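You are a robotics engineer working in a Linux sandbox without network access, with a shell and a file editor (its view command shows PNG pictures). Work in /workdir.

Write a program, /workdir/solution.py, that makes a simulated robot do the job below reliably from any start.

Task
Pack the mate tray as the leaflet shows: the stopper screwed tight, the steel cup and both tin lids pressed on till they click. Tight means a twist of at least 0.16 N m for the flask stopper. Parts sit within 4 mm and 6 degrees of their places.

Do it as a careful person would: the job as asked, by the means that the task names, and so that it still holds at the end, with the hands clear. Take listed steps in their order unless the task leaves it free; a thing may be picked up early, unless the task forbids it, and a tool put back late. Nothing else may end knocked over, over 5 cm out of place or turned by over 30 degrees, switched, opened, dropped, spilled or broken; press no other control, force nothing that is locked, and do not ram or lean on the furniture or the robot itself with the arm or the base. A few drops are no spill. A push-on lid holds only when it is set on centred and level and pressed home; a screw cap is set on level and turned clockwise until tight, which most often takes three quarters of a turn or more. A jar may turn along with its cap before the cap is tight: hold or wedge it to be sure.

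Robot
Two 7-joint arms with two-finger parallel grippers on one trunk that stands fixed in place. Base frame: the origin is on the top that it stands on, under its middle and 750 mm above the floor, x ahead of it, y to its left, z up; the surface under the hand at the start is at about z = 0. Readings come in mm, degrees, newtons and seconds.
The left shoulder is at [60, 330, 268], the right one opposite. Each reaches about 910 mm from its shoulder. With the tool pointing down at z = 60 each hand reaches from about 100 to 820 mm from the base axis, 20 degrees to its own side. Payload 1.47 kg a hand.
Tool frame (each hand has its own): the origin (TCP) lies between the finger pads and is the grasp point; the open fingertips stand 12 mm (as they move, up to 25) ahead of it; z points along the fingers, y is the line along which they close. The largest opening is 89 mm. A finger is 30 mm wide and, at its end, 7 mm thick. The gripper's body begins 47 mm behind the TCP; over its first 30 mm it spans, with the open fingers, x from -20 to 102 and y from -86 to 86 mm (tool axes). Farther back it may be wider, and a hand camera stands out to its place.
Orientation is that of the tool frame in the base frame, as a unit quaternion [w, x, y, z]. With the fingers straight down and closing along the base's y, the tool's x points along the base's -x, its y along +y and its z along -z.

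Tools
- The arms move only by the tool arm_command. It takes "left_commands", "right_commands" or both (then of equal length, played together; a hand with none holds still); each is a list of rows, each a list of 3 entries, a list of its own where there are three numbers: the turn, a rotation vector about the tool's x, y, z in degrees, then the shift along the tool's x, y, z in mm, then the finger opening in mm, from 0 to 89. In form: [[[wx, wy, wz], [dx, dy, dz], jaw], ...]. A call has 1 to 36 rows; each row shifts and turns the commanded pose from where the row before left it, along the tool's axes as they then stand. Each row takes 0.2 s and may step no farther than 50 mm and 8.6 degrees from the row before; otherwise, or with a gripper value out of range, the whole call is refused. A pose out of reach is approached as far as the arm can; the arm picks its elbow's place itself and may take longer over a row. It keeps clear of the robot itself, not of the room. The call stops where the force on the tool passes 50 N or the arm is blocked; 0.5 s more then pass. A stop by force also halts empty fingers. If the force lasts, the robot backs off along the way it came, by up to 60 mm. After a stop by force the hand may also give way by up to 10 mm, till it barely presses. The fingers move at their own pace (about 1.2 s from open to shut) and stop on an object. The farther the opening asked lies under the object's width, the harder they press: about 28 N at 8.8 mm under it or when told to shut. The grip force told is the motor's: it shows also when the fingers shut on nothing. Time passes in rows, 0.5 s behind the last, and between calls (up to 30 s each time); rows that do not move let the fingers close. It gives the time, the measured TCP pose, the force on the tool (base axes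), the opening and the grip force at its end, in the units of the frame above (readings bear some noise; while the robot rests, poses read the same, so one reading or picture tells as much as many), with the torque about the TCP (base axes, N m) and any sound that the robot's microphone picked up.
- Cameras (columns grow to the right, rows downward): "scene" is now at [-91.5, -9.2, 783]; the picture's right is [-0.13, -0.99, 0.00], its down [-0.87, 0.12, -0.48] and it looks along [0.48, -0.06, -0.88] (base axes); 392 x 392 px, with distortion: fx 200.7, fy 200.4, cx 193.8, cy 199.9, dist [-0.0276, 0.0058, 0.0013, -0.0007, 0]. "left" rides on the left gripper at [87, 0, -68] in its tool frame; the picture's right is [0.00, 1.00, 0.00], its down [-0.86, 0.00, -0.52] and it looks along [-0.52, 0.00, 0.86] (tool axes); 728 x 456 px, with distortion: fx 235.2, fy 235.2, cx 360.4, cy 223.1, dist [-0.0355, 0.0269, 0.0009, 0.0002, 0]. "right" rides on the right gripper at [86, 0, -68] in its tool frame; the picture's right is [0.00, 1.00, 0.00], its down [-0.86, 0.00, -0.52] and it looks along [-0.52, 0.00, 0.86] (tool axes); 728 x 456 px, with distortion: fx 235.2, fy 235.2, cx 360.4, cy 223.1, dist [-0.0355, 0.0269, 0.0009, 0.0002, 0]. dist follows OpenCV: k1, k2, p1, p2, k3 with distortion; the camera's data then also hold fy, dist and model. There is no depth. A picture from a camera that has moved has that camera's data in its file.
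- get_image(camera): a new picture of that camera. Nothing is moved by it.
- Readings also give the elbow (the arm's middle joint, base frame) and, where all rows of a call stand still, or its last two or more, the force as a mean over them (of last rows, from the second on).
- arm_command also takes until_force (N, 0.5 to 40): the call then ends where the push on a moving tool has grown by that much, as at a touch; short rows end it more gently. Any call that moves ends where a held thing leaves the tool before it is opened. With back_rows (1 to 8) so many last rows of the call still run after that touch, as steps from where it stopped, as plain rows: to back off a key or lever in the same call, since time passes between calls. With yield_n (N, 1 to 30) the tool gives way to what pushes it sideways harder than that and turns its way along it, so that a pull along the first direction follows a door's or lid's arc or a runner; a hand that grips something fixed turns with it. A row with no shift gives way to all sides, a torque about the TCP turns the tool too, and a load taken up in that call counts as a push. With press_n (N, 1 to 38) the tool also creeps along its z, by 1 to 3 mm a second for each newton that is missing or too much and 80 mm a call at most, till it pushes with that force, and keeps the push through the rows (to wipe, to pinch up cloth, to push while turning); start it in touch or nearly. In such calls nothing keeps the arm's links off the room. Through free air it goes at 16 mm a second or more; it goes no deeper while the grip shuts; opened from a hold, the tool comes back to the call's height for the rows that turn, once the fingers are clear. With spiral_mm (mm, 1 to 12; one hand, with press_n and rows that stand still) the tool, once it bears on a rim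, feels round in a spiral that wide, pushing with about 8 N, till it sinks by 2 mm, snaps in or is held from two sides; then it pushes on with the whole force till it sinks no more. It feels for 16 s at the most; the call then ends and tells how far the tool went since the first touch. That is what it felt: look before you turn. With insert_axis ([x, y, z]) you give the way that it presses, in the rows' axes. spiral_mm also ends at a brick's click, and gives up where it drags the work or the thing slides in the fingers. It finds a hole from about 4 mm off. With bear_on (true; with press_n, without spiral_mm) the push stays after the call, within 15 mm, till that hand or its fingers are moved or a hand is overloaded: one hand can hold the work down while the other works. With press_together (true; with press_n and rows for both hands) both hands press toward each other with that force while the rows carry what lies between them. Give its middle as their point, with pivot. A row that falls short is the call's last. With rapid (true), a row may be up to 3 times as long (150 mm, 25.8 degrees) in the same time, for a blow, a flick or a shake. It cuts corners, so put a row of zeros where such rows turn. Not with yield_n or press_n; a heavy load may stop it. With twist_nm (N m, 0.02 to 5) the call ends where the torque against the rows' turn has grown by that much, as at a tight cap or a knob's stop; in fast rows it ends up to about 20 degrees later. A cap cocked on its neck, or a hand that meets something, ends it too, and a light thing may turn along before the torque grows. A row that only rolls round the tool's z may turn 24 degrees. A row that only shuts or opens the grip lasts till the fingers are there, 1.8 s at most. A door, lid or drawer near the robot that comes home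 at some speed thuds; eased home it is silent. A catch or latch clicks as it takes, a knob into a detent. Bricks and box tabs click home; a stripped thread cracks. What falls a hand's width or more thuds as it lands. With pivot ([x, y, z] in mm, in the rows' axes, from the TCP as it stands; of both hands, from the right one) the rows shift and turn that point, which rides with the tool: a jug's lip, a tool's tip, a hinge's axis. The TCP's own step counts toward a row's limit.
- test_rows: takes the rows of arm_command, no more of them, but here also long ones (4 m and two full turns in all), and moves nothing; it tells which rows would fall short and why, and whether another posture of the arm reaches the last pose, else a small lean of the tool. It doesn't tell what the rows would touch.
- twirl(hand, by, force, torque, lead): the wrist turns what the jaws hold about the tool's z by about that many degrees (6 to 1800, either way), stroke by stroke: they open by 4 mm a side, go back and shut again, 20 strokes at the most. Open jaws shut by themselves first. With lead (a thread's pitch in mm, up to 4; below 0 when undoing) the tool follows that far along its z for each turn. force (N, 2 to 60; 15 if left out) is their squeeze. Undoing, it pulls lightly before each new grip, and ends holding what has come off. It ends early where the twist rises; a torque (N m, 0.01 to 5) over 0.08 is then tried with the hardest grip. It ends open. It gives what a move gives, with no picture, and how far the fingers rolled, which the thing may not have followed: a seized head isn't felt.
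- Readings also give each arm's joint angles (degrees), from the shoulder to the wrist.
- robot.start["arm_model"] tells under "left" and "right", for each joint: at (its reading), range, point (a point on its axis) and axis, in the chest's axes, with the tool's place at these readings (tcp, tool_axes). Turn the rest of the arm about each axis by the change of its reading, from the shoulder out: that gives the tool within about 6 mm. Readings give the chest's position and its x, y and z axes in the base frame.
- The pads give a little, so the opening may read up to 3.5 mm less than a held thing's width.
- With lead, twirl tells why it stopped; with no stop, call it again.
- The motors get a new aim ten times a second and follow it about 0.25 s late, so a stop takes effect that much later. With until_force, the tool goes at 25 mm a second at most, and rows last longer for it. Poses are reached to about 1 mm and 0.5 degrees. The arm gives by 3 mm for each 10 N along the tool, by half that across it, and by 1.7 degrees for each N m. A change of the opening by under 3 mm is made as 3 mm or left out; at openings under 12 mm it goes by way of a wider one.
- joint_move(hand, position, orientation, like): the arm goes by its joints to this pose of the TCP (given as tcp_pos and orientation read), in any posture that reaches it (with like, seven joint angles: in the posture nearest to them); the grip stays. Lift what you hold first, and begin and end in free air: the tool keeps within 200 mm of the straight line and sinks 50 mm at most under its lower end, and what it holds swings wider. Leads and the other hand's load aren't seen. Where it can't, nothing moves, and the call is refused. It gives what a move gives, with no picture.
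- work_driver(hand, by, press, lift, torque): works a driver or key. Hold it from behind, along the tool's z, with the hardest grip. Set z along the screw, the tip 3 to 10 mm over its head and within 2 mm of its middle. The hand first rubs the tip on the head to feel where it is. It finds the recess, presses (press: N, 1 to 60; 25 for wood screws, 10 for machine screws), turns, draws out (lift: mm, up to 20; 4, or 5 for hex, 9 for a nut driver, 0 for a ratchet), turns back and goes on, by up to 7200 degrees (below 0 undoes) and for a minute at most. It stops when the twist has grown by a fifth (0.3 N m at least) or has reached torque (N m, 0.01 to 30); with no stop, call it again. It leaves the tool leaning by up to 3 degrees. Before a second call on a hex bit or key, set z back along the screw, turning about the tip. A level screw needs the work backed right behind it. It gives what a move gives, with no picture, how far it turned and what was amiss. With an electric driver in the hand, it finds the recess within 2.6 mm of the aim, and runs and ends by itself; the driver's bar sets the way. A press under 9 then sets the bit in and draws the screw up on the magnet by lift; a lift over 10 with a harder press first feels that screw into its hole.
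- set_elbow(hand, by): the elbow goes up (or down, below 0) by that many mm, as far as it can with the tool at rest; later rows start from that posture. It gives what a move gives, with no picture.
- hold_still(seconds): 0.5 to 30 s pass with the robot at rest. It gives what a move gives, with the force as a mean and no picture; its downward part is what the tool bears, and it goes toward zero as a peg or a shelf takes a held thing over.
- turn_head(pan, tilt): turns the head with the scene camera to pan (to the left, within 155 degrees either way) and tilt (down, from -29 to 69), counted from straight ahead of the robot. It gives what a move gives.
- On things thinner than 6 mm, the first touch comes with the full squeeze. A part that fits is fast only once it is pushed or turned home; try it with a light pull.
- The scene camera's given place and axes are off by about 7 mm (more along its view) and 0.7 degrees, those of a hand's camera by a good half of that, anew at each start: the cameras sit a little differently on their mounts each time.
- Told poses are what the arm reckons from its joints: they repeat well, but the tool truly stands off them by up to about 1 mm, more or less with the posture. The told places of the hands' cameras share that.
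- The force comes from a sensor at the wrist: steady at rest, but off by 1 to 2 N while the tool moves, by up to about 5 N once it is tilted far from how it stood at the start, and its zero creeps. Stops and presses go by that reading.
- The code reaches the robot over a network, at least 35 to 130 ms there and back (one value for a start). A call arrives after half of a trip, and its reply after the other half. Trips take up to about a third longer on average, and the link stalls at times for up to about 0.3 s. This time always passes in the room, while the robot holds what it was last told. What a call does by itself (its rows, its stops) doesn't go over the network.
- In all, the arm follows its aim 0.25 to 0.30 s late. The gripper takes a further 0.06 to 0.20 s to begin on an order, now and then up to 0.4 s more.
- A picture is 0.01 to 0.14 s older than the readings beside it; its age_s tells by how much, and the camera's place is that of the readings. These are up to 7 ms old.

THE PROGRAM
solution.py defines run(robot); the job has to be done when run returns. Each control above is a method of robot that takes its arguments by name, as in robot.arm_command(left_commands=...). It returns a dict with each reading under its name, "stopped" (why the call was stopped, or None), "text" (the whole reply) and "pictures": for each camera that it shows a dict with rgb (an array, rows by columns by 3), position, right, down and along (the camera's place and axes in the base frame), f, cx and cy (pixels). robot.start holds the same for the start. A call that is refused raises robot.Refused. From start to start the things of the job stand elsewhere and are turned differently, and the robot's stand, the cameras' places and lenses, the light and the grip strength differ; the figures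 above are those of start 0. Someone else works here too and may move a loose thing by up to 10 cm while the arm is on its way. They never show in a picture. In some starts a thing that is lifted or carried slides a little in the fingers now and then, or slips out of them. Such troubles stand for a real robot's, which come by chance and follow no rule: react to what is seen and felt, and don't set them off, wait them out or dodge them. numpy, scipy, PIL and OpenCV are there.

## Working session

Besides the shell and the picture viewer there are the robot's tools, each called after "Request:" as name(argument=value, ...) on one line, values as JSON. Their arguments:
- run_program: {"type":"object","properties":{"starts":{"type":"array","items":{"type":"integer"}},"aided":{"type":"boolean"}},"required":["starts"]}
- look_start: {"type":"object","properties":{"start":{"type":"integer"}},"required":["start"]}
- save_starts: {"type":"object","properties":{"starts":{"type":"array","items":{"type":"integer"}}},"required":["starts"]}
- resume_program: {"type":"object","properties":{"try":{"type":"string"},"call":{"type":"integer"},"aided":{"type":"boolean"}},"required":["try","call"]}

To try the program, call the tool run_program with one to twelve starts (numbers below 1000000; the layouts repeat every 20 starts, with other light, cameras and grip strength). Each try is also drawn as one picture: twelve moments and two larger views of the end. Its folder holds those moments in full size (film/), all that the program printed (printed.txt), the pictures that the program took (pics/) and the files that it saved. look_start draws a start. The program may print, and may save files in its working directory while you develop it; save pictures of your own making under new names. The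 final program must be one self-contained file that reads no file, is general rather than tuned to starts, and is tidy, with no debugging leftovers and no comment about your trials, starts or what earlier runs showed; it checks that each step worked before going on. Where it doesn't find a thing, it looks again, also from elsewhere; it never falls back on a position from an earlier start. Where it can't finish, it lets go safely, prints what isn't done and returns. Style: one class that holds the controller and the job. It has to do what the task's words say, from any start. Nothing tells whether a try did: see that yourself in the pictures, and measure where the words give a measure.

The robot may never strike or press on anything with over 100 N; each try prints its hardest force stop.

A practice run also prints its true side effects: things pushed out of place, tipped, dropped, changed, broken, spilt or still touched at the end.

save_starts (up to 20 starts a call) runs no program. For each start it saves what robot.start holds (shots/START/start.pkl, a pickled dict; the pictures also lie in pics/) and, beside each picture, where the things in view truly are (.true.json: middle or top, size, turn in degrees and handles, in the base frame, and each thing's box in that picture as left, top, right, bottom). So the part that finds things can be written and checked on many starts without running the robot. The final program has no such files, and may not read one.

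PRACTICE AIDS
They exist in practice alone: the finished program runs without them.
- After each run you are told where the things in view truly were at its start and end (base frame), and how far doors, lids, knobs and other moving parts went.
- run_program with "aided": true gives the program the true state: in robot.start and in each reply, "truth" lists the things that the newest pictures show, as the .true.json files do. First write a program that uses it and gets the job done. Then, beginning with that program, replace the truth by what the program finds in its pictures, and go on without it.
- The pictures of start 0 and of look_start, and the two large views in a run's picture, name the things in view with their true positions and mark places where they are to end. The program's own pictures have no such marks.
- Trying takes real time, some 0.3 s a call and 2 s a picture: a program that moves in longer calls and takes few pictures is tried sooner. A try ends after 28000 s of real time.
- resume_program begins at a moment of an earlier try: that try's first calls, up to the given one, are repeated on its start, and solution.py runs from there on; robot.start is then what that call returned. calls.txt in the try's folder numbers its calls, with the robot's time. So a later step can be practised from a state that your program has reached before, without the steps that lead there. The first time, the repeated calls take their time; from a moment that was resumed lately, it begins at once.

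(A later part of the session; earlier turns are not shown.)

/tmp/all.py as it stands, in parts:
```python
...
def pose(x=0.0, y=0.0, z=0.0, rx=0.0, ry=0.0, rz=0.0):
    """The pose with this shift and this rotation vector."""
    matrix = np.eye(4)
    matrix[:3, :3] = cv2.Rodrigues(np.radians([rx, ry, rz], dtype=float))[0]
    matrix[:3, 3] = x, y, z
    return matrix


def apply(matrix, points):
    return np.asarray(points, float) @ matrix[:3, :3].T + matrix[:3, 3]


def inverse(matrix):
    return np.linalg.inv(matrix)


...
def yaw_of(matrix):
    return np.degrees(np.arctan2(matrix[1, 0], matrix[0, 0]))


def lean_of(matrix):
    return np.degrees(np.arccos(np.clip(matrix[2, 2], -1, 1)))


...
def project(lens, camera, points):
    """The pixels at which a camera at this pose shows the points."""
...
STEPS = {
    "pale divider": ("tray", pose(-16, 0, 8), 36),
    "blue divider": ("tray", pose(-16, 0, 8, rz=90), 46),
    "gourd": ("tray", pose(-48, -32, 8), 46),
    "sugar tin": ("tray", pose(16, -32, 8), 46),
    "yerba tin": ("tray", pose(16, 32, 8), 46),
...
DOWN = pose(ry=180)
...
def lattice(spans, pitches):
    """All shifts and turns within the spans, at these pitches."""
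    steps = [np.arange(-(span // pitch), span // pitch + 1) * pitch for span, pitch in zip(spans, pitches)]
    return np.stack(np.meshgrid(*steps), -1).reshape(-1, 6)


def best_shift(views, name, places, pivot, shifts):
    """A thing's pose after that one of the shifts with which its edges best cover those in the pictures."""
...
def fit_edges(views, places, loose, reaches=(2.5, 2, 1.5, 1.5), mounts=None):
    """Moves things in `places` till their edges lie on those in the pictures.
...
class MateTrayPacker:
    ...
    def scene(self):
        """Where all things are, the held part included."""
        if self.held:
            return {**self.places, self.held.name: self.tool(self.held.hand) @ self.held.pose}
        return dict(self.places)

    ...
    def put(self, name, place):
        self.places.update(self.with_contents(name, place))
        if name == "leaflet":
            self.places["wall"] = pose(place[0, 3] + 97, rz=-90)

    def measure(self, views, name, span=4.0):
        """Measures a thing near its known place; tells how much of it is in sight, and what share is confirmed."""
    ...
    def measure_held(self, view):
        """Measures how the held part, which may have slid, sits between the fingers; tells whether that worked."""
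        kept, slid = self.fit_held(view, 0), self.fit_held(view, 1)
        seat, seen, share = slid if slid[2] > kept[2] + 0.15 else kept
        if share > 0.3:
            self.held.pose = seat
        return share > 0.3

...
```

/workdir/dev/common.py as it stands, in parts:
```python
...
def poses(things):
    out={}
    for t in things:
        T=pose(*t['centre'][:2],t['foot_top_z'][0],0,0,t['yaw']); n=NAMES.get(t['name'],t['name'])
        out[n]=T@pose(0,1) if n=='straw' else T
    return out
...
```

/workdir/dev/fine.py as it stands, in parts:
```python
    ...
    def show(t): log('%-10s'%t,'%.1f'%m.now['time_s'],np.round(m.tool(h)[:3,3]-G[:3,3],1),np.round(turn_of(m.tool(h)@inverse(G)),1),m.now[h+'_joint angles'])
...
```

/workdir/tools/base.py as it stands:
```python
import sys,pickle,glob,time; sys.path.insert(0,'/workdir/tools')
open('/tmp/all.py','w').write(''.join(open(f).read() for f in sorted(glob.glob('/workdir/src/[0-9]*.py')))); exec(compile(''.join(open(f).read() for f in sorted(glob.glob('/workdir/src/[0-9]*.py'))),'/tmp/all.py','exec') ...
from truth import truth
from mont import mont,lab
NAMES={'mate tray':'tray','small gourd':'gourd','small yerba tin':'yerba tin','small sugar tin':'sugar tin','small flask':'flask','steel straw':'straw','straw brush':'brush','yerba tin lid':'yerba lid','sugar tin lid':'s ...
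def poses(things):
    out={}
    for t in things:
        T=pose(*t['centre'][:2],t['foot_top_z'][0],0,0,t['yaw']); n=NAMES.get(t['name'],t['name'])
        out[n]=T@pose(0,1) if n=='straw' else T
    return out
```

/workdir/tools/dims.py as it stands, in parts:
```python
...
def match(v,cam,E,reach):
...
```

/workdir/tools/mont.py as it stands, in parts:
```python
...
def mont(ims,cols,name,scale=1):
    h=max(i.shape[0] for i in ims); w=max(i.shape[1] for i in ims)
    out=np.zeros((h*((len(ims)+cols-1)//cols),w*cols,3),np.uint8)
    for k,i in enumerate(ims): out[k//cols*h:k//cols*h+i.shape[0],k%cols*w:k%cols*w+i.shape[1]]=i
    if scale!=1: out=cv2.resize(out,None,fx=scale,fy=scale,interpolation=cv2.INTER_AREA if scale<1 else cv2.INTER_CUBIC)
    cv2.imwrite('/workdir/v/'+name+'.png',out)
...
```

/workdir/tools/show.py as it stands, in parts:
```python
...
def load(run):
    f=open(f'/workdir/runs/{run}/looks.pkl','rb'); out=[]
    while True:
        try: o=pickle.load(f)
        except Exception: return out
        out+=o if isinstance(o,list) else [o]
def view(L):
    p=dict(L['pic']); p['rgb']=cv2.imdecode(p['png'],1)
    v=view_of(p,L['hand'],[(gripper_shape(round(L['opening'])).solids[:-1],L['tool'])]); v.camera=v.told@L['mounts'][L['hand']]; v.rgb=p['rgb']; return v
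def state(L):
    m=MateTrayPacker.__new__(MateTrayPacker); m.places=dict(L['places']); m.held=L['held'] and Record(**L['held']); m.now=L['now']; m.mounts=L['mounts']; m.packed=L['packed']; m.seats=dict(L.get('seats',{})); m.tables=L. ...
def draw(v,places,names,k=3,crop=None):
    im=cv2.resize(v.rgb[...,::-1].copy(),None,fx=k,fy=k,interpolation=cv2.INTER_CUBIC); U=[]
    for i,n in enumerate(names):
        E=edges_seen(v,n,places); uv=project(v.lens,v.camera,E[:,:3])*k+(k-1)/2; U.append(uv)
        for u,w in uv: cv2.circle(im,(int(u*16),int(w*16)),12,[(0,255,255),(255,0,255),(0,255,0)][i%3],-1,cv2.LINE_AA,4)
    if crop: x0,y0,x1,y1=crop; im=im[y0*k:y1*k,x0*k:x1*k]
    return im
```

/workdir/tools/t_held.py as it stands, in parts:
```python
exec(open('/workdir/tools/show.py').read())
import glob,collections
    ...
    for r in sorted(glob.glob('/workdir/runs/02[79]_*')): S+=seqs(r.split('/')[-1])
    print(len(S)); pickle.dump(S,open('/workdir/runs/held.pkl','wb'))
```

```bash
cd /workdir && cat > tools/t_held2.py <<'E'
exec(open('/workdir/tools/show.py').read())
import collections
BACK={v:k for k,v in NAMES.items()}
S=pickle.load(open('/workdir/runs/held.pkl','rb'))
def tr(L,n): t=L['truth'][BACK.get(n,n)]; return poses([t])[n]
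def fit(m,view,spans,pitches,leeway):
    name,tool,places=m.held.name,m.tool(m.held.hand),m.scene(); pivot=tool@pose(z=12)
    if spans: places[name]=best_shift([view],name,places,pivot,lattice(spans,pitches))
    seen,share=fit_edges([view],places,{name:(pivot,leeway)})[name]
    m.held.pose=inverse(tool)@places[name]; return share
V={'none':lambda m,v:0,
   'y':lambda m,v:fit(m,v,(0,1.5,0,0,0,0),(1,.5,1,1,1,1),(0,.7,0,.2,0,0)),
   'yz':lambda m,v:fit(m,v,(0,1.5,6,0,0,0),(1,.5,1,1,1,1),(0,.7,1,.2,0,0)),
   'xyz':lambda m,v:fit(m,v,(0,1.5,6,0,0,0),(1,.5,1,1,1,1),(.15,.7,1,.2,.1,0)),
   'xy':lambda m,v:fit(m,v,(2,1.5,0,0,0,0),(.5,.5,1,1,1,1),(1,.7,0,.2,0,0)),
   'old':lambda m,v:m.measure_held(v)}
E=collections.defaultdict(list)
for run,i,Ls in S:
    n=Ls[3]['held']['name']; host=STEPS[n][0]; vs=[view(L) for L in Ls[3:]]
    for k,f in V.items():
        held=Record(**Ls[3]['held']); hp=Ls[3]['places'][host]
        for L,v in zip(Ls[3:],vs):
            m=state(L); m.held=held; m.put(host,hp); sh=f(m,v); hp=m.measure([v],host)[0]
        tool=L['tool']; eh=(tool@held.pose-tr(L,n))[:3,3]; seat=STEPS[n][1]; et=(hp@seat-tr(L,host)@seat)[:3,3]
        R=pose(rz=yaw_of(tool@DOWN))[:3,:3]
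        E[n,k].append(np.r_[(eh-et)@R,(eh@R)[:2],(et@R)[:2]])
pickle.dump(dict(E),open('/tmp/E.pkl','wb'))
for n in STEPS:
    print(n,len(E[n,'y']))
    for k in V:
        e=np.array(E[n,k]); print('   %5s'%k,'mean',np.round(e[:,:3].mean(0),1),'sd',np.round(e[:,:3].std(0),1),'max',np.round(np.abs(e[:,:3]).max(0),1))
E
time python tools/t_held2.py
```

```text
pale divider 13
    none mean [-0.  -0.3  0.2] sd [1.  0.7 0.3] max [2.  1.4 1.1]
       y mean [-0.   0.   0.2] sd [1.  0.5 0.3] max [2.  1.1 1.1]
      yz mean [-0.   0.   0.9] sd [1.2 0.5 4.1] max [2.6 1.1 8.5]
     xyz mean [-0.1  0.   1.1] sd [0.9 0.5 3.2] max [2.  1.1 7.6]
      xy mean [0.2 0.1 0.2] sd [0.3 0.5 0.4] max [0.6 1.1 1.1]
     old mean [0.3 0.1 0.2] sd [0.3 0.5 0.3] max [0.7 1.1 1. ]
blue divider 13
    none mean [-0.4 -0.5  0.5] sd [1.3 0.8 0.6] max [2.6 1.7 1.7]
       y mean [-0.4  0.1  0.5] sd [1.3 0.4 0.6] max [2.6 0.9 1.7]
      yz mean [-0.4  0.2  1.3] sd [1.2 0.4 2.6] max [2.5 0.9 6.1]
     xyz mean [-0.3  0.2  1.3] sd [1.1 0.5 2.6] max [2.4 0.9 5.7]
      xy mean [0.5 0.2 0.5] sd [1.1 0.5 0.6] max [3.3 1.1 1.6]
     old mean [0.3 0.2 0.7] sd [1.1 0.5 0.8] max [2.7 1.1 2.7]
gourd 12
    none mean [ 0.9 -0.2  0.2] sd [0.7 0.4 0.3] max [1.8 0.8 0.8]
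       y mean [0.9 0.2 0.2] sd [0.7 0.5 0.3] max [1.8 1.1 0.8]
      yz mean [0.9 0.2 0.2] sd [0.6 0.5 0.7] max [1.8 1.1 1.4]
     xyz mean [0.9 0.2 0.2] sd [0.6 0.5 0.6] max [1.8 1.1 1. ]
      xy mean [1.  0.2 0.2] sd [0.7 0.5 0.3] max [2.1 1.1 0.9]
     old mean [0.4 0.1 0.2] sd [0.7 0.4 0.3] max [1.8 1.1 0.9]
sugar tin 12
    none mean [ 0.7 -0.5  0.2] sd [0.7 0.7 0.3] max [1.8 2.  0.9]
       y mean [ 0.7 -0.   0.2] sd [0.7 0.4 0.3] max [1.8 0.8 0.9]
      yz mean [ 0.6 -0.1  0.4] sd [0.7 0.5 0.8] max [1.8 0.7 1.4]
     xyz mean [ 0.2 -0.2  0.6] sd [0.5 0.4 0.6] max [1.1 1.  1.5]
      xy mean [ 0.6 -0.2  0.2] sd [0.6 0.5 0.4] max [2.3 1.  1.2]
     old mean [ 0.2 -0.2  0.3] sd [0.4 0.4 0.5] max [0.9 1.  1.6]
yerba tin 13
    none mean [ 1.2 -0.6 -0.4] sd [2.5 0.9 1.2] max [9.8 2.  4.5]
       y mean [ 1.2 -0.3 -0.4] sd [2.5 1.  1.2] max [9.8 3.4 4.5]
      yz mean [ 1.2 -0.   0.1] sd [2.5 0.5 1.1] max [9.8 1.  3.1]
     xyz mean [1.  0.  0.2] sd [2.5 0.5 1. ] max [9.7 0.9 2.9]
      xy mean [ 1.3 -0.3 -0.4] sd [2.4 1.  1.2] max [9.5 3.3 4.5]
     old mean [ 1.  -0.2 -0.4] sd [2.1 0.9 1.2] max [8.2 3.  4.6]
sugar lid 12
    none mean [ 1.  -0.3  0.4] sd [1.  0.7 1.2] max [2.5 1.4 4.2]
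       y mean [ 0.8 -0.1  0.4] sd [0.9 0.6 1.2] max [2.3 1.1 4.2]
      yz mean [ 0.8 -0.1 -0.1] sd [0.7 0.5 0.7] max [1.9 1.  1.7]
     xyz mean [ 0.2 -0.   0.8] sd [0.8 0.4 0.6] max [1.7 0.9 2.3]
      xy mean [ 0.3 -0.   0.4] sd [0.5 0.4 1.1] max [1.  0.9 4.1]
     old mean [ 0.3 -0.   0.5] sd [0.7 0.5 1.3] max [1.6 0.9 4.1]
yerba lid 13
    none mean [ 0.2 -0.7  0.4] sd [0.7 0.8 0.4] max [1.4 2.3 0.9]
       y mean [0.2 0.2 0.4] sd [0.7 0.4 0.4] max [1.4 1.2 0.9]
      yz mean [0.2 0.2 0.7] sd [0.7 0.4 0.6] max [1.4 1.2 1.9]
     xyz mean [-0.   0.1  1.2] sd [0.7 0.4 0.5] max [1.2 1.1 1.9]
      xy mean [0.3 0.1 0.4] sd [0.6 0.5 0.4] max [1.5 1.3 0.9]
     old mean [0.5 0.2 0.6] sd [0.7 0.4 0.4] max [2.  1.3 1.3]
flask 12
    none mean [ 0.9 -0.4  0.2] sd [0.7 0.7 0.6] max [2.  2.  1.9]
       y mean [ 0.9 -0.   0.2] sd [0.6 0.6 0.6] max [2.  1.5 1.9]
      yz mean [ 0.9 -0.   0.4] sd [0.6 0.6 0.5] max [2.  1.4 1.3]
     xyz mean [ 0.4 -0.2  0.6] sd [0.6 0.6 0.5] max [1.4 1.4 1.5]
      xy mean [ 0.6 -0.1  0.2] sd [0.7 0.6 0.6] max [1.8 1.4 1.9]
     old mean [ 0.3 -0.2  0.3] sd [0.6 0.6 0.5] max [1.2 1.4 1.5]
stopper 12
    none mean [ 1.1 -0.7  0.7] sd [0.5 0.6 0.8] max [1.8 2.  2.6]
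       y mean [1.1 0.  0.7] sd [0.5 0.5 0.8] max [1.8 1.2 2.6]
      yz mean [1.1 0.1 0.5] sd [0.5 0.4 0.8] max [1.8 1.  1.9]
     xyz mean [1.  0.1 0.5] sd [0.4 0.4 0.7] max [1.5 1.  1.8]
      xy mean [0.8 0.1 0.7] sd [0.8 0.5 0.8] max [1.6 1.  2.6]
     old mean [0.6 0.1 0.7] sd [0.8 0.4 0.8] max [2.1 1.  2.7]
cup 12
    none mean [ 1.  -0.5  0.3] sd [0.7 0.6 0.5] max [2.1 1.4 1.2]
       y mean [1.  0.1 0.3] sd [0.7 0.6 0.5] max [2.1 1.1 1.2]
      yz mean [1.  0.2 0.1] sd [0.7 0.4 0.6] max [2.1 1.  1.4]
     xyz mean [1.  0.2 0.1] sd [0.7 0.4 0.5] max [1.9 1.  1.4]
      xy mean [0.8 0.2 0.3] sd [0.7 0.4 0.5] max [2.  1.  1.2]
     old mean [0.7 0.2 0.3] sd [0.6 0.4 0.5] max [1.8 1.  1.2]
brush 12
    none mean [-0.1 -0.7  0. ] sd [0.9 0.6 0.3] max [1.9 1.6 0.5]
       y mean [-0.1 -0.   0. ] sd [0.9 0.4 0.3] max [1.9 0.8 0.5]
      yz mean [-0.1 -0.1  0.4] sd [0.8 0.4 1.4] max [1.9 0.8 4.7]
     xyz mean [ 0.1 -0.   0.4] sd [0.7 0.4 1.4] max [1.8 0.8 4.7]
      xy mean [ 0.2 -0.   0. ] sd [0.6 0.4 0.3] max [1.1 0.8 0.5]
     old mean [ 0.3 -0.   0. ] sd [0.5 0.4 0.3] max [1.2 0.8 0.5]
straw 13
    none mean [6.3 9.6 4.5] sd [29.2 33.6 15.2] max [107.5 125.9  57. ]
       y mean [ 6.3 10.   4.5] sd [29.2 33.6 15.2] max [107.5 126.5  57. ]
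      yz mean [ 6.2 10.   7.6] sd [29.4 33.5 15.4] max [107.7 126.   60.1]
     xyz mean [ 6.3 10.   8. ] sd [29.3 33.5 15.4] max [107.6 126.   60.1]
      xy mean [ 8.  10.   4.5] sd [29.6 33.6 15.1] max [110.4 126.3  56.9]
     old mean [ 8.1 10.   5.1] sd [29.7 33.6 15.1] max [110.9 126.4  56.9]
real	1m35.534s
user	2m0.725s
sys	0m3.891s
```

```bash
cd /workdir && cat > /tmp/t.py <<'E'
exec(open('/workdir/tools/show.py').read())
S=pickle.load(open('/workdir/runs/held.pkl','rb')); E=pickle.load(open('/tmp/E.pkl','rb'))
ims=[]
for n in ('blue divider','pale divider','straw'):
  for j,(run,i,Ls) in enumerate([s for s in S if s[2][3]['held']['name']==n]):
    L=Ls[4]
    print(n[:5],run[-2:],i,'x',np.round(L['held']['pose'][0,3]),'lean',round(lean_of(L['held']['pose']@DOWN)),*[(k,np.round(E[n,k][j][[0,2,3,5]],1).tolist()) for k in ('none','xy')])
    if n[0]=='b' and j in(0,1,2,8) or n[0]=='p' and j in (0,1):
        m=state(L); v=view(L); ims.append(lab(draw(v,m.scene(),[n],k=2,crop=(260,20,460,420)),run[-2:]))
mont(ims,3,'a',1)
E
python /tmp/t.py
```

```text
blue  60 30 x -22.0 lean 0 ('none', [2.4, 1.0, 2.2, -0.2]) ('xy', [0.9, 1.0, 0.8, -0.2])
blue  62 29 x -22.0 lean 0 ('none', [1.1, -0.1, -0.3, -1.4]) ('xy', [1.0, -0.1, -0.4, -1.4])
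blue  63 29 x -25.0 lean 0 ('none', [-0.6, 0.4, -0.3, 0.3]) ('xy', [0.9, 0.4, 1.2, 0.3])
blue  65 29 x 23.0 lean 0 ('none', [-0.2, 0.7, -0.1, 0.0]) ('xy', [3.3, 0.7, 3.3, 0.0])
blue  66 28 x -24.0 lean 0 ('none', [0.4, 0.1, 1.0, 0.6]) ('xy', [0.5, 0.1, 1.1, 0.6])
blue  67 29 x -24.0 lean 0 ('none', [-0.1, -0.1, 0.1, 0.2]) ('xy', [1.2, -0.2, 1.4, 0.2])
blue  68 29 x -25.0 lean 1 ('none', [-2.6, 0.6, -2.2, 0.4]) ('xy', [-0.8, 0.6, -0.3, 0.4])
blue  69 28 x 23.0 lean 0 ('none', [-0.4, 0.4, 0.2, 0.6]) ('xy', [0.9, 0.4, 1.5, 0.6])
blue  70 29 x -27.0 lean 2 ('none', [-2.1, 1.7, -1.6, 0.5]) ('xy', [-0.6, 1.6, -0.1, 0.5])
blue  70 58 x 22.0 lean 1 ('none', [-1.4, 1.5, -1.0, 0.4]) ('xy', [-1.1, 1.5, -0.7, 0.4])
blue  71 29 x -25.0 lean 1 ('none', [-0.6, -0.3, -0.7, -0.2]) ('xy', [0.7, -0.4, 0.6, -0.2])
blue  72 31 x -23.0 lean 0 ('none', [-0.0, 0.2, 0.1, 0.1]) ('xy', [-0.2, 0.2, -0.1, 0.1])
blue  73 29 x -24.0 lean 1 ('none', [-1.2, 1.0, -1.0, 0.3]) ('xy', [0.0, 0.9, 0.3, 0.2])
pale  60 20 x 0.0 lean 0 ('none', [0.2, 0.4, 1.2, 1.0]) ('xy', [0.5, 0.4, 1.5, 1.0])
pale  62 20 x 1.0 lean 0 ('none', [2.0, -0.1, 2.0, -0.0]) ('xy', [0.3, -0.1, 0.3, -0.0])
pale  63 20 x 0.0 lean 0 ('none', [0.4, -0.2, -0.7, -1.1]) ('xy', [0.3, -0.2, -0.8, -1.1])
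pale  64 20 x 0.0 lean 0 ('none', [0.2, 0.3, -0.4, -0.5]) ('xy', [0.2, 0.3, -0.3, -0.5])
pale  65 20 x 21.0 lean 25 ('none', [0.9, 0.1, -0.2, -1.1]) ('xy', [0.2, -0.2, -0.9, -1.1])
pale  66 19 x 1.0 lean 0 ('none', [0.9, 0.2, 1.7, 0.8]) ('xy', [0.0, 0.2, 0.8, 0.8])
pale  67 20 x -2.0 lean 0 ('none', [-1.2, -0.0, -0.8, 0.4]) ('xy', [0.5, -0.0, 0.9, 0.4])
pale  68 20 x 10.0 lean 14 ('none', [-1.7, 0.4, -0.9, 0.8]) ('xy', [-0.2, 0.8, 0.6, 0.8])
pale  69 20 x -2.0 lean 1 ('none', [-1.9, 1.1, -0.5, 1.4]) ('xy', [-0.5, 1.1, 0.9, 1.4])
pale  70 20 x 0.0 lean 0 ('none', [0.3, 0.3, 0.3, 0.0]) ('xy', [0.1, 0.3, 0.1, 0.0])
pale  71 20 x -1.0 lean 0 ('none', [-0.6, 0.2, -0.6, -0.0]) ('xy', [0.3, 0.2, 0.3, -0.0])
pale  72 20 x 1.0 lean 0 ('none', [0.2, 0.2, 0.1, -0.1]) ('xy', [-0.3, 0.2, -0.4, -0.1])
pale  73 20 x -0.0 lean 0 ('none', [0.2, 0.2, 0.1, -0.1]) ('xy', [0.6, 0.2, 0.5, -0.1])
straw 60 92 x -1.0 lean 0 ('none', [-1.5, -0.4, -1.6, -0.1]) ('xy', [0.0, -0.4, -0.1, -0.1])
straw 62 122 x -1.0 lean 1 ('none', [0.3, 0.3, -2.1, -2.4]) ('xy', [0.2, 0.3, -2.2, -2.4])
straw 63 89 x 25.0 lean 14 ('none', [-4.2, -0.1, -4.0, 0.2]) ('xy', [-2.5, 0.3, -2.4, 0.2])
straw 65 91 x 0.0 lean 0 ('none', [-0.2, -0.3, 0.5, 0.7]) ('xy', [1.2, -0.3, 2.0, 0.7])
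straw 66 98 x 28.0 lean 14 ('none', [-0.5, 0.1, -1.4, -0.9]) ('xy', [-0.2, 0.2, -1.1, -0.9])
straw 67 101 x -3.0 lean 0 ('none', [-3.4, 0.5, -3.4, 0.0]) ('xy', [-0.3, 0.5, -0.3, 0.0])
straw 68 107 x -1.0 lean 0 ('none', [-1.7, 0.1, -1.6, 0.1]) ('xy', [0.2, 0.1, 0.3, 0.1])
straw 69 97 x -1.0 lean 1 ('none', [-3.5, 0.3, -2.1, 1.4]) ('xy', [-1.4, 0.3, -0.0, 1.4])
straw 70 121 x -1.0 lean 1 ('none', [-2.0, -0.8, -1.8, 0.2]) ('xy', [0.2, -0.8, 0.4, 0.2])
straw 70 152 x -2.0 lean 3 ('none', [107.5, 57.0, 108.9, 1.4]) ('xy', [110.4, 56.9, 111.8, 1.4])
straw 71 90 x -3.0 lean 1 ('none', [-4.8, 0.0, -3.4, 1.4]) ('xy', [-1.1, -0.0, 0.3, 1.4])
straw 72 101 x -0.0 lean 0 ('none', [-1.0, -0.2, -0.6, 0.4]) ('xy', [-0.7, -0.2, -0.3, 0.4])
straw 73 101 x -2.0 lean 0 ('none', [-3.1, 1.4, -2.7, 0.4]) ('xy', [-2.0, 1.4, -1.5, 0.4])
```

View /workdir/v/a.png

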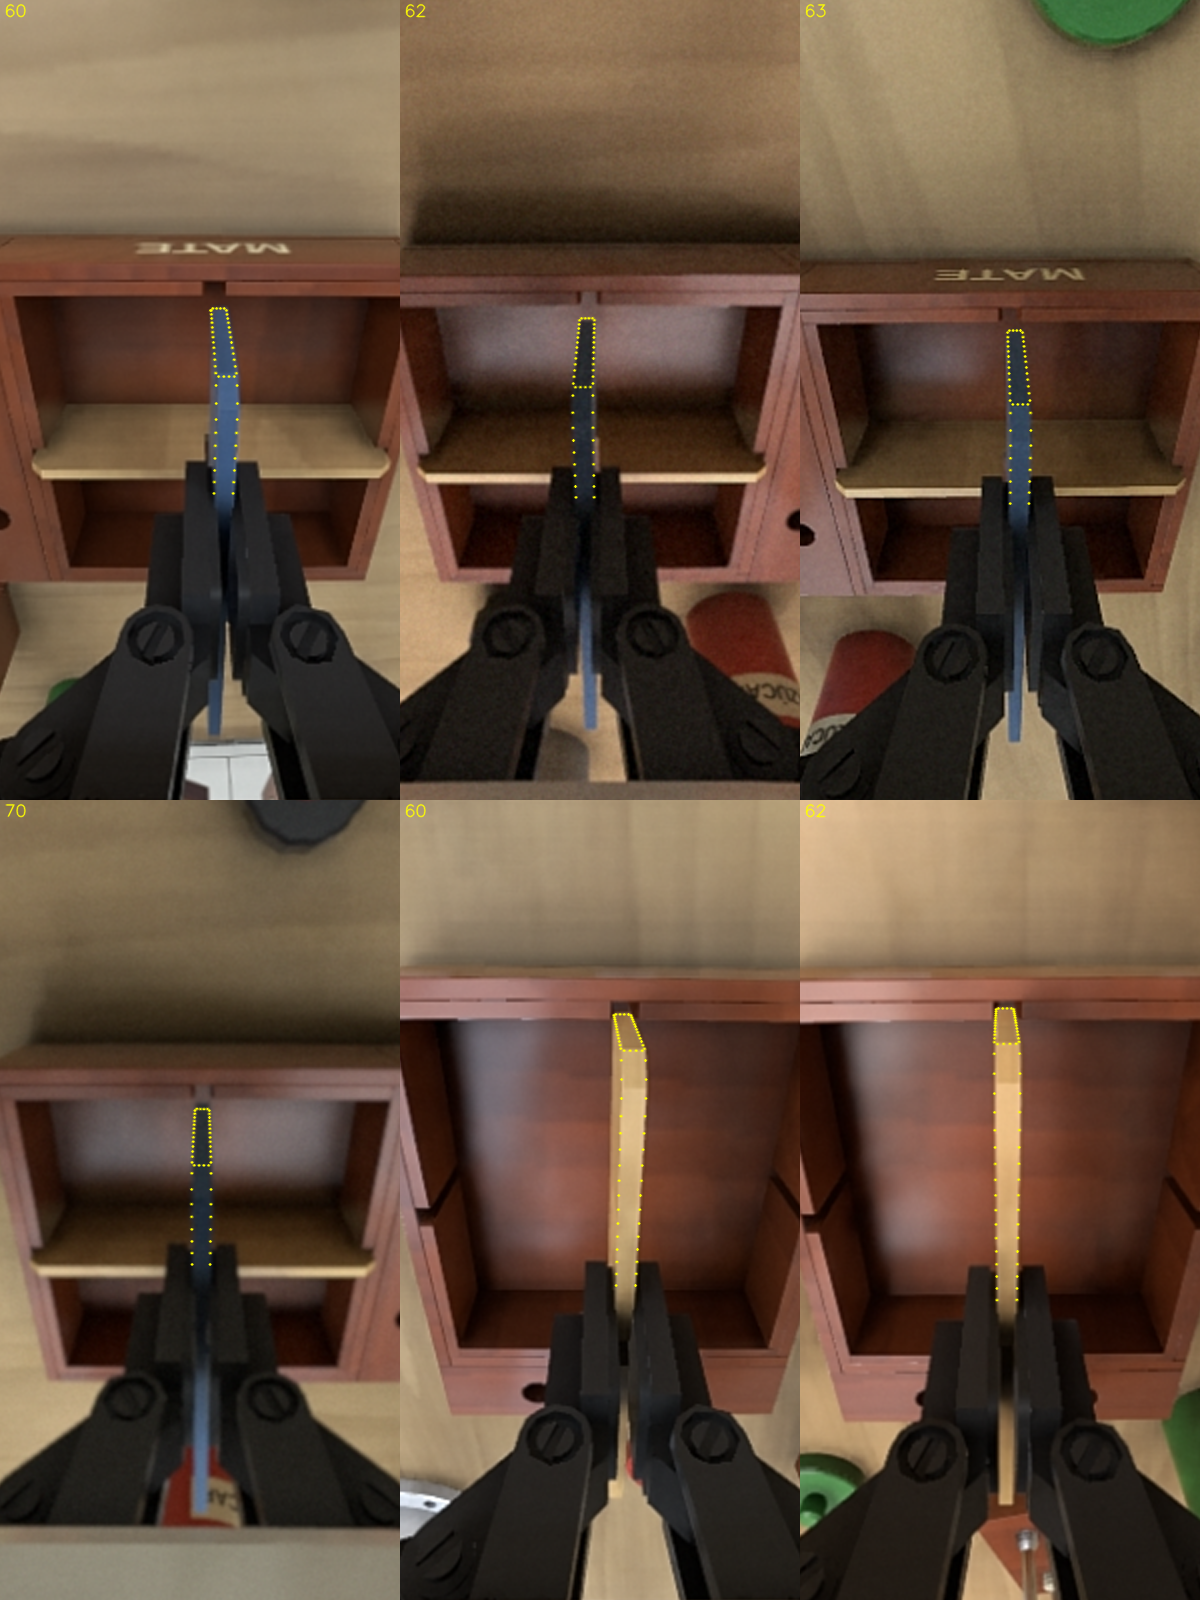

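```bash
cd /workdir && cat > /tmp/t.py <<'E'
exec(open('/workdir/tools/show.py').read())
S=pickle.load(open('/workdir/runs/held.pkl','rb'))
BACK={v:k for k,v in NAMES.items()}
ims=[];n='straw'
for run,i,Ls in [s for s in S if s[2][3]['held']['name']==n and s[0][-2:] in('67','70') and s[1]<150]:
    for k in (1,2,3):
        L=Ls[k]; m=state(L); v=view(L); P=m.scene(); P[n]=poses([L['truth'][BACK[n]]])[n]
        if k==3: P[n]=L['tool']@Ls[4]['held']['pose']
        u=project(v.lens,v.camera,apply(P[n],[(0,0,95)]))[0].astype(int)
        ims.append(lab(draw(v,P,[n],k=3,crop=(u[0]-65,max(u[1]-95,0),u[0]+65,u[1]+125)),run[-2:]+' %d'%k))
mont(ims,3,'a',1)
E
python /tmp/t.py
```

```text
(no output)
```

View /workdir/v/a.png

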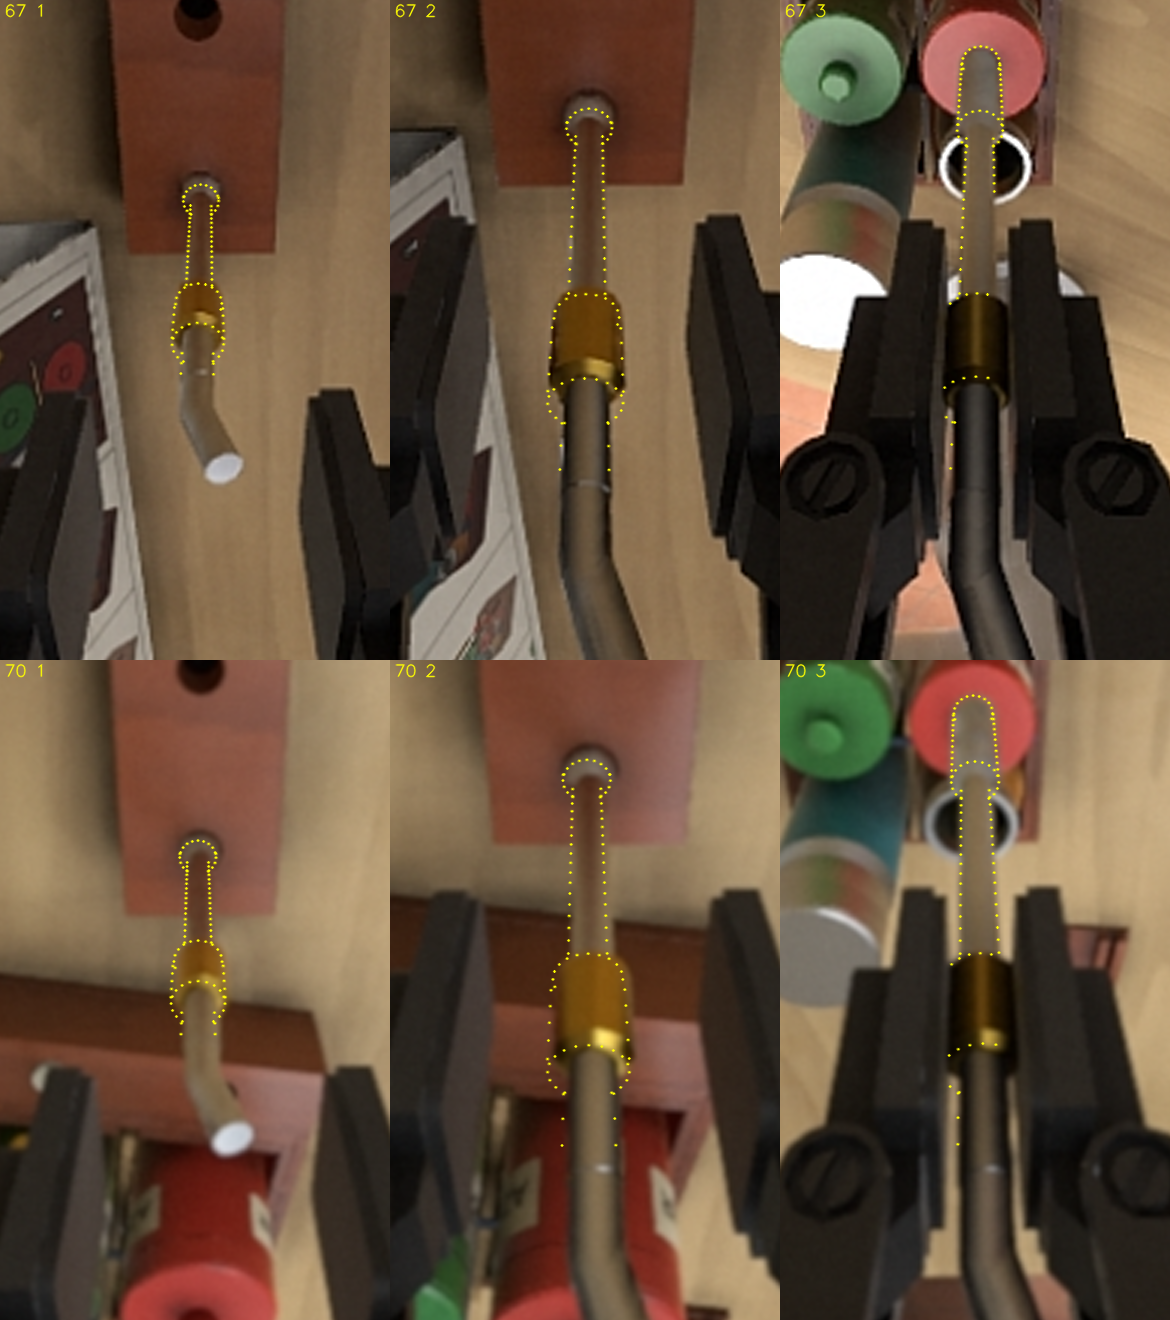

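```bash
cd /workdir && python - <<'E'
import glob,re,collections
D=collections.defaultdict(list)
for f in sorted(glob.glob('runs/02[79]_*/log.txt')):
    seq=collections.defaultdict(list)
    for l in open(f):
        m=re.match(r'  short by (\S+) (.*) (True|False)',l)
        if m: seq[m[2]].append(m[1]+('' if m[3]=='True' else '!'))
    for n,s in seq.items(): D[n].append(','.join(s[:4]))
for n,s in D.items(): print(n,' | '.join(s))
E
grep -h "top of" runs/02[79]_*/log.txt | awk '{k=$3; v[k]=v[k]" "$NF} END{for(k in v)print k,v[k]}'; grep -h "snap" runs/02[79]_*/log.txt | grep -oE "F \[[^]]*\]" | awk -F'[ ,\\]]+' '{printf "%s ",$4}'; echo; grep -c REFUSED runs/02[79]_*/log.txt | tr '\n' ' '
```

```text
pale divider 33.3!,0.0 | 0.1 | 0.2 | 0.1 | -0.1 | -0.1 | 0.0 | 0.4 | 0.3 | -0.4 | 0.1 | 32.7!,33.1!,0.1 | 0.2
blue divider 0.3 | 0.4 | 32.1!,0.3 | 34.6!,33.7!,32.7!,-0.1 | 0.0 | 32.9!,0.1 | 0.1 | 0.1 | 31.1!,12.1!,29.3!,40.9! | -0.3 | 0.8 | 0.0
gourd 0.6 | -0.0 | -0.0 | -0.0 | 0.1 | 0.1 | 0.1 | 0.4 | 0.1 | -0.3 | -0.1 | -0.1
sugar tin 0.2 | 0.5 | 0.7 | -0.0 | 0.2 | 0.2 | 0.2 | 0.5 | 0.1 | 1.1 | 0.1 | 0.2
yerba tin 0.2 | 30.9!,30.9!,30.9!,30.7! | 0.3 | -0.1 | 0.2 | 0.0 | 0.1 | 0.0 | -0.0 | 0.1 | -0.0 | -0.1
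sugar lid 1.3 | 1.6 | 2.9 | 1.3 | 1.4 | 4.0 | 1.1 | 1.3 | 1.2 | 1.3 | 1.5 | 4.0
yerba lid 9.6!,8.8!,8.8!,1.9 | 2.2 | 1.5 | 1.5 | 8.8!,8.9!,2.4 | 1.6 | 8.6!,8.5!,2.6 | 2.0 | 1.6 | 9.1!,8.5!,1.1 | 5.4!,5.6!,1.6 | 8.7!,8.0!,1.3
flask -0.0 | 1.1 | -0.0 | -0.0 | -0.1 | 0.4 | 0.0 | -0.1 | 0.3 | -0.1 | 1.0 | 0.7
stopper 6.7 | 7.7 | 6.2 | 7.8 | 7.0 | 6.9 | 7.0 | 6.8 | 7.2 | 7.5 | 6.8 | 9.2
cup 2.1 | 1.6 | 2.1 | 1.6 | 2.0 | 1.8 | 1.3 | 1.8 | 2.0 | 1.6 | 1.8 | 1.8
brush 0.2 | -0.2 | 2.3 | -0.1 | -0.0 | -0.2 | -0.1 | 0.1 | -0.1 | 0.1 | -0.1 | -0.1
straw 0.3 | 0.0 | -0.3 | -0.1 | -0.1 | 0.3 | 0.2 | -0.1 | 23.6!,21.0!,24.5!,26.9! | -0.3 | -0.1 | 1.1
stopper  -0.6 0.2 -0.9 -0.4 -0.5 -1.0 -0.0 -1.0 -0.4 -0.0 -0.7 -0.6
yerba  2.3 2.0 1.6 1.6 1.7 1.9 2.4 2.0 1.7 1.9 2.0 2.1
sugar  2.1 1.2 1.3 1.6 1.3 2.7 2.1 2.0 1.7 1.8 1.9 1.8
cup  2.1 2.2 1.2 1.8 1.8 1.4 2.1 1.8 1.7 1.6 1.7 1.9
28.6 17.4 18.1 29.7 19.4 18.6 17.0 19.6 27.7 17.3 18.9 28.0 19.7 17.5 27.2 20.1 26.9 29.1 16.7 18.7 29.7 26.4 28.3 19.8 32.3 21.7 17.2 27.6 29.3 28.1 19.1 19.9 17.1 18.9 18.8 28.0 
runs/027_start60/log.txt:0 runs/029_start62/log.txt:0 runs/029_start63/log.txt:1 runs/029_start64/log.txt:0 runs/029_start65/log.txt:0 runs/029_start66/log.txt:0 runs/029_start67/log.txt:0 runs/029_start68/log.txt:0 runs/029_start69/log.txt:0 runs/029_start70/log.txt:0 runs/029_start71/log.txt:0 runs/029_start72/log.txt:0 runs/029_start73/log.txt:0 
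```

```bash
cd /workdir && sed -n '/== yerba lid/,/== flask/p' runs/027_start60/log.txt | grep -E "^   #|short" | cut -c1-170 | sed -n '10,36p'; sed -n '/== stopper/,/== cup/p' runs/029_start63/log.txt | grep -E "^   #|short|top" | cut -c1-190 | sed -n '10,60p'
```

```text
   #279 514.4 arm_c r 5  [465.3, -326.3, 100.0] F [0.4, -0.1, -0.1] Tz 0.0 o 16.0   
   #280 516.0 arm_c r 5  [464.9, -326.2, 241.3] F [0.4, -0.1, 0.0] Tz 0.0 o 16.0   
   #281 518.3 joint r   [250.1, -83.1, 240.9] F [0.4, -0.3, -0.1] Tz 0.0 o 16.0   [52, -32, 0, 144, 0, 68, 102]
   #284 524.0 arm_c r 19 {'until_force': 5} [251.6, -82.5, 149.1] F [0.3, -0.2, -0.1] Tz 0.0 o 16.0   
   #287 526.2 joint r   [251.8, -81.5, 141.2] F [0.6, 0.1, 0.3] Tz 0.0 o 16.0   [51, -24, 2, 155, -1, 49, 102]
   #288 528.4 arm_c r 21 {'until_force': 3} [251.4, -81.7, 135.7] F [0.6, -0.1, 0.0] Tz -0.01 o 16.0 stopped in row 8 (right hand): touch  
   #289 529.4 arm_c r 2  [251.1, -83.2, 131.7] F [0.3, 0.1, 0.3] Tz -0.01 o 16.0   
   #290 530.4 arm_c r 2  [251.9, -82.2, 135.6] F [0.0, -0.7, -0.6] Tz 0.0 o 16.0   
   #291 531.4 arm_c r 16 {'until_force': 3} [252.2, -81.9, 135.9] F [0.4, -0.3, -0.1] Tz 0.01 o 16.0 stopped in row 2 (right hand): touch  
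  short by 9.6 yerba lid False [0.04, 0.07, 0.01]
   #292 532.5 arm_c r 2  [252.0, -81.8, 148.5] F [0.3, -0.2, -0.3] Tz 0.0 o 16.0   
   #295 534.6 joint r   [252.7, -82.3, 141.6] F [0.5, -0.1, -0.2] Tz 0.0 o 16.0   [48, -23, 6, 155, -1, 49, 103]
   #296 536.8 arm_c r 21 {'until_force': 3} [252.6, -81.6, 136.1] F [0.5, -0.3, -0.2] Tz 0.0 o 16.0 stopped in row 8 (right hand): touch  
   #297 537.9 arm_c r 2  [252.4, -82.1, 135.7] F [1.0, 0.1, 6.7] Tz -0.01 o 16.0   
   #298 538.9 arm_c r 2  [252.3, -81.7, 136.4] F [0.2, -0.4, -0.2] Tz 0.01 o 16.0   
   #299 540.4 arm_c r 17 {'until_force': 3} [252.0, -81.4, 135.1] F [0.0, -0.5, 0.2] Tz 0.01 o 16.0 stopped in row 5 (right hand): touch  
  short by 8.8 yerba lid False [0.04, 0.05, 0.01]
   #300 541.4 arm_c r 2  [251.9, -82.3, 148.6] F [0.5, -0.4, 0.2] Tz 0.0 o 16.0   
   #303 543.6 joint r   [251.1, -81.9, 141.4] F [0.5, -0.3, 0.2] Tz 0.01 o 16.0   [48, -23, 8, 154, -2, 50, 104]
   #304 545.8 arm_c r 21 {'until_force': 3} [251.3, -81.8, 135.4] F [0.5, -0.3, 0.1] Tz 0.0 o 16.0 stopped in row 8 (right hand): touch  
   #305 546.9 arm_c r 2  [250.4, -83.0, 133.4] F [1.2, 1.4, 3.1] Tz -0.03 o 16.0   
   #306 547.9 arm_c r 2  [251.3, -82.0, 135.2] F [0.5, -0.3, -0.3] Tz 0.0 o 16.0   
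   #307 549.0 arm_c r 16 {'until_force': 3} [251.3, -81.8, 135.0] F [0.5, -0.1, -0.1] Tz 0.0 o 16.0 stopped in row 3 (right hand): touch  
  short by 8.8 yerba lid False [0.0, 0.07, 0.0]
   #308 550.0 arm_c r 2  [250.8, -82.7, 148.7] F [0.4, -0.4, -0.2] Tz 0.0 o 16.0   
   #311 552.2 joint r   [249.3, -80.8, 141.4] F [0.4, -0.3, 0.0] Tz 0.01 o 16.0   [47, -23, 10, 154, -4, 50, 106]
   #312 555.6 arm_c r 21 {'until_force': 3} [249.1, -80.8, 128.0] F [0.5, -0.2, 1.0] Tz 0.01 o 16.0 stopped in row 14 (right hand): touch  
   #349 647.6 arm_c r 13 {'until_force': 5} [443.6, -52.9, 37.8] F [0.6, -0.3, -0.1] Tz -0.01 o 61.6   
  measure stopper look 71 moved [-0.5, 0.4, 0.0, 0.0, 0.0, 0.0] seen 96 share 0.82 vs truth ([0.2, -1.0, 0.0], 0)
   #352 650.2 arm_c r 1  [443.6, -52.8, 38.0] F [0.3, -0.5, 0.4] Tz 0.0 o 37.6   
   #353 651.9 arm_c r 5  [443.4, -53.0, 99.1] F [0.5, -0.3, -0.2] Tz -0.01 o 37.6   
   #354 654.3 arm_c r 5  [443.4, -52.7, 237.7] F [0.6, -0.2, -0.1] Tz -0.01 o 37.6   
   #355 656.2 joint r   [316.1, -282.3, 237.2] F [0.8, -0.2, -0.4] Tz 0.0 o 37.6   [10, -44, 1, 152, 0, 72, 67]
  held0 stopper look 72 moved [-0.4, 0.8, 0.0, 0.0, -0.9, 0.0] seen 78 share 0.78 vs truth ([-0.2, -0.2, -0.7], 0)
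  held1 stopper look 72 moved [0.2, 0.8, -0.8, -0.0, -0.0, -0.0] seen 79 share 0.73 vs truth ([0.3, -1.1, 0.1], 0)
   #358 659.5 arm_c r 6 {'until_force': 5} [317.1, -282.1, 209.6] F [0.5, -0.4, 0.1] Tz -0.01 o 37.6   
  held0 stopper look 73 moved [0.3, -0.2, 0.0, 0.1, 0.1, 0.0] seen 78 share 0.76 vs truth ([0.2, -0.8, -0.4], 0)
  held1 stopper look 73 moved [-0.2, -0.2, -0.6, -0.0, 4.4, -0.0] seen 80 share 0.64 vs truth ([0.9, -2.0, 0.2], 0)
   #361 661.7 joint r   [317.0, -282.4, 202.3] F [0.6, -0.7, -0.5] Tz -0.01 o 37.6   [10, -43, 1, 157, 0, 65, 67]
   #362 664.7 arm_c r 22 {'until_force': 3} [316.7, -282.4, 192.2] F [0.1, -0.3, 0.7] Tz 0.0 o 37.6 stopped in row 12 (right hand): touch  
  short by 6.2 stopper True [0.1, 0.1, 0.0]
   #363 666.4 arm_c r 4  [316.6, -282.6, 191.9] F [-1.5, -0.6, 22.9] Tz 0.02 o 37.6   
   #364 669.3 arm_c r 11 {'twist_nm': 0.13} [315.7, -282.4, 191.0] F [-1.2, -0.8, 21.1] Tz 0.03 o 37.6   
   #365 670.7 arm_c r 4  [316.7, -282.1, 191.5] F [0.9, -0.3, 0.1] Tz -0.02 o 37.6   
   #366 672.0 arm_c r 1  [316.6, -282.2, 191.2] F [0.4, -0.5, 0.2] Tz -0.01 o 48.5   
   #367 674.4 arm_c r 8  [317.2, -282.7, 190.5] F [0.7, -0.1, 0.0] Tz -0.01 o 48.5   
   #368 675.2 joint r   [317.3, -282.7, 190.5] F [0.6, -0.2, 0.3] Tz -0.01 o 48.5   [25, -43, -12, 158, -10, 64, 6]
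   #369 677.2 arm_c r 1  [316.9, -282.3, 190.6] F [0.7, -0.2, 0.1] Tz 0.0 o 38.0   
   #370 678.7 arm_c r 4  [316.7, -281.5, 190.5] F [0.1, 1.0, 20.1] Tz 0.01 o 38.0   
   #371 682.7 arm_c r 17 {'twist_nm': 0.13999999999999999} [315.7, -282.1, 188.2] F [0.0, -1.2, 21.4] Tz 0.02 o 38.0   
   #372 684.1 arm_c r 4  [316.5, -282.0, 188.4] F [0.9, -0.7, 0.4] Tz -0.02 o 38.0   
   #373 685.4 arm_c r 1  [316.6, -282.0, 188.4] F [0.5, -0.4, 0.3] Tz 0.0 o 47.7   
   #374 687.6 arm_c r 8  [316.6, -282.1, 189.7] F [0.6, -0.1, 0.3] Tz 0.0 o 47.7   
   #375 688.4 joint r   [316.6, -282.1, 189.9] F [0.5, -0.2, 0.1] Tz -0.01 o 47.7   [24, -43, -12, 158, -10, 64, 6]
   #376 689.9 arm_c r 1  [316.5, -282.2, 191.3] F [0.5, 0.0, 0.3] Tz -0.01 o 37.2   
   #377 691.3 arm_c r 4  [316.3, -281.4, 190.8] F [-1.3, 0.5, 22.6] Tz 0.0 o 37.2   
   #378 695.3 arm_c r 17 {'twist_nm': 0.15} [316.4, -281.6, 188.6] F [1.4, -1.9, 22.6] Tz 0.03 o 37.2   
   #379 696.7 arm_c r 4  [316.9, -281.6, 188.8] F [1.6, -0.7, 0.2] Tz -0.03 o 37.2   
   #380 698.0 arm_c r 1  [316.0, -281.4, 188.7] F [0.4, -0.1, 0.3] Tz 0.0 o 48.1   
   #381 700.4 arm_c r 8  [316.8, -282.3, 190.2] F [0.3, -0.2, 0.3] Tz -0.01 o 48.1   
   #382 701.2 joint r   [316.9, -282.3, 190.3] F [0.3, -0.2, 0.3] Tz -0.01 o 48.1   [24, -43, -12, 158, -10, 64, 6]
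   #383 703.2 arm_c r 1  [316.9, -282.1, 190.4] F [0.2, 0.1, 0.4] Tz -0.01 o 38.0   
   #384 704.6 arm_c r 4  [316.3, -281.2, 189.8] F [-0.2, 0.8, 20.7] Tz 0.0 o 38.0   
   #385 708.6 arm_c r 17 {'twist_nm': 0.15} [315.8, -282.1, 187.8] F [-0.4, -0.7, 21.5] Tz 0.03 o 38.0   
   #386 710.9 arm_c r 4  [316.2, -281.5, 189.2] F [0.5, -0.2, 0.2] Tz -0.01 o 38.0   
   #387 712.9 arm_c r 1  [316.4, -281.3, 188.7] F [0.4, -0.1, 0.1] Tz 0.0 o 47.7   
   #388 715.1 arm_c r 8  [316.9, -282.5, 190.1] F [0.4, -0.3, 0.4] Tz 0.0 o 47.7   
   #389 716.0 joint r   [316.7, -282.5, 191.2] F [0.4, -0.2, 0.2] Tz -0.01 o 47.7   [23, -43, -11, 158, -9, 64, 5]
   #390 717.4 arm_c r 1  [316.8, -282.4, 191.4] F [0.4, -0.1, 0.7] Tz -0.01 o 37.6   
   #391 718.9 arm_c r 4  [316.8, -281.7, 191.2] F [-0.5, 2.9, 22.5] Tz -0.01 o 37.6   
   #392 723.3 arm_c r 17 {'twist_nm': 0.16} [315.3, -281.2, 188.4] F [-3.2, -1.0, 23.1] Tz 0.03 o 37.6   
   #393 724.7 arm_c r 4  [316.3, -281.7, 188.7] F [0.9, 0.0, 0.5] Tz 0.0 o 37.6   
   #394 726.0 arm_c r 1  [316.3, -281.7, 188.7] F [0.7, -0.4, 0.2] Tz -0.01 o 48.5   
   #395 728.2 arm_c r 8  [317.0, -282.1, 190.6] F [0.4, -0.4, -0.1] Tz -0.01 o 48.5   
   #396 729.0 joint r   [317.0, -282.2, 190.4] F [0.5, -0.4, -0.1] Tz -0.01 o 48.5   [22, -43, -10, 158, -8, 64, 5]
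   #397 730.5 arm_c r 1  [317.0, -282.0, 191.1] F [0.3, -0.2, 0.7] Tz -0.01 o 38.0   
   #398 731.9 arm_c r 4  [316.7, -281.4, 190.9] F [-0.8, 2.1, 22.1] Tz -0.01 o 38.0   
   #399 735.0 arm_c r 17 {'twist_nm': 0.16} [315.5, -282.2, 189.2] F [-0.3, -0.3, 1.5] Tz -0.01 o 38.0 stopped in row 13 (right hand): the torque grew by the amount asked  
```

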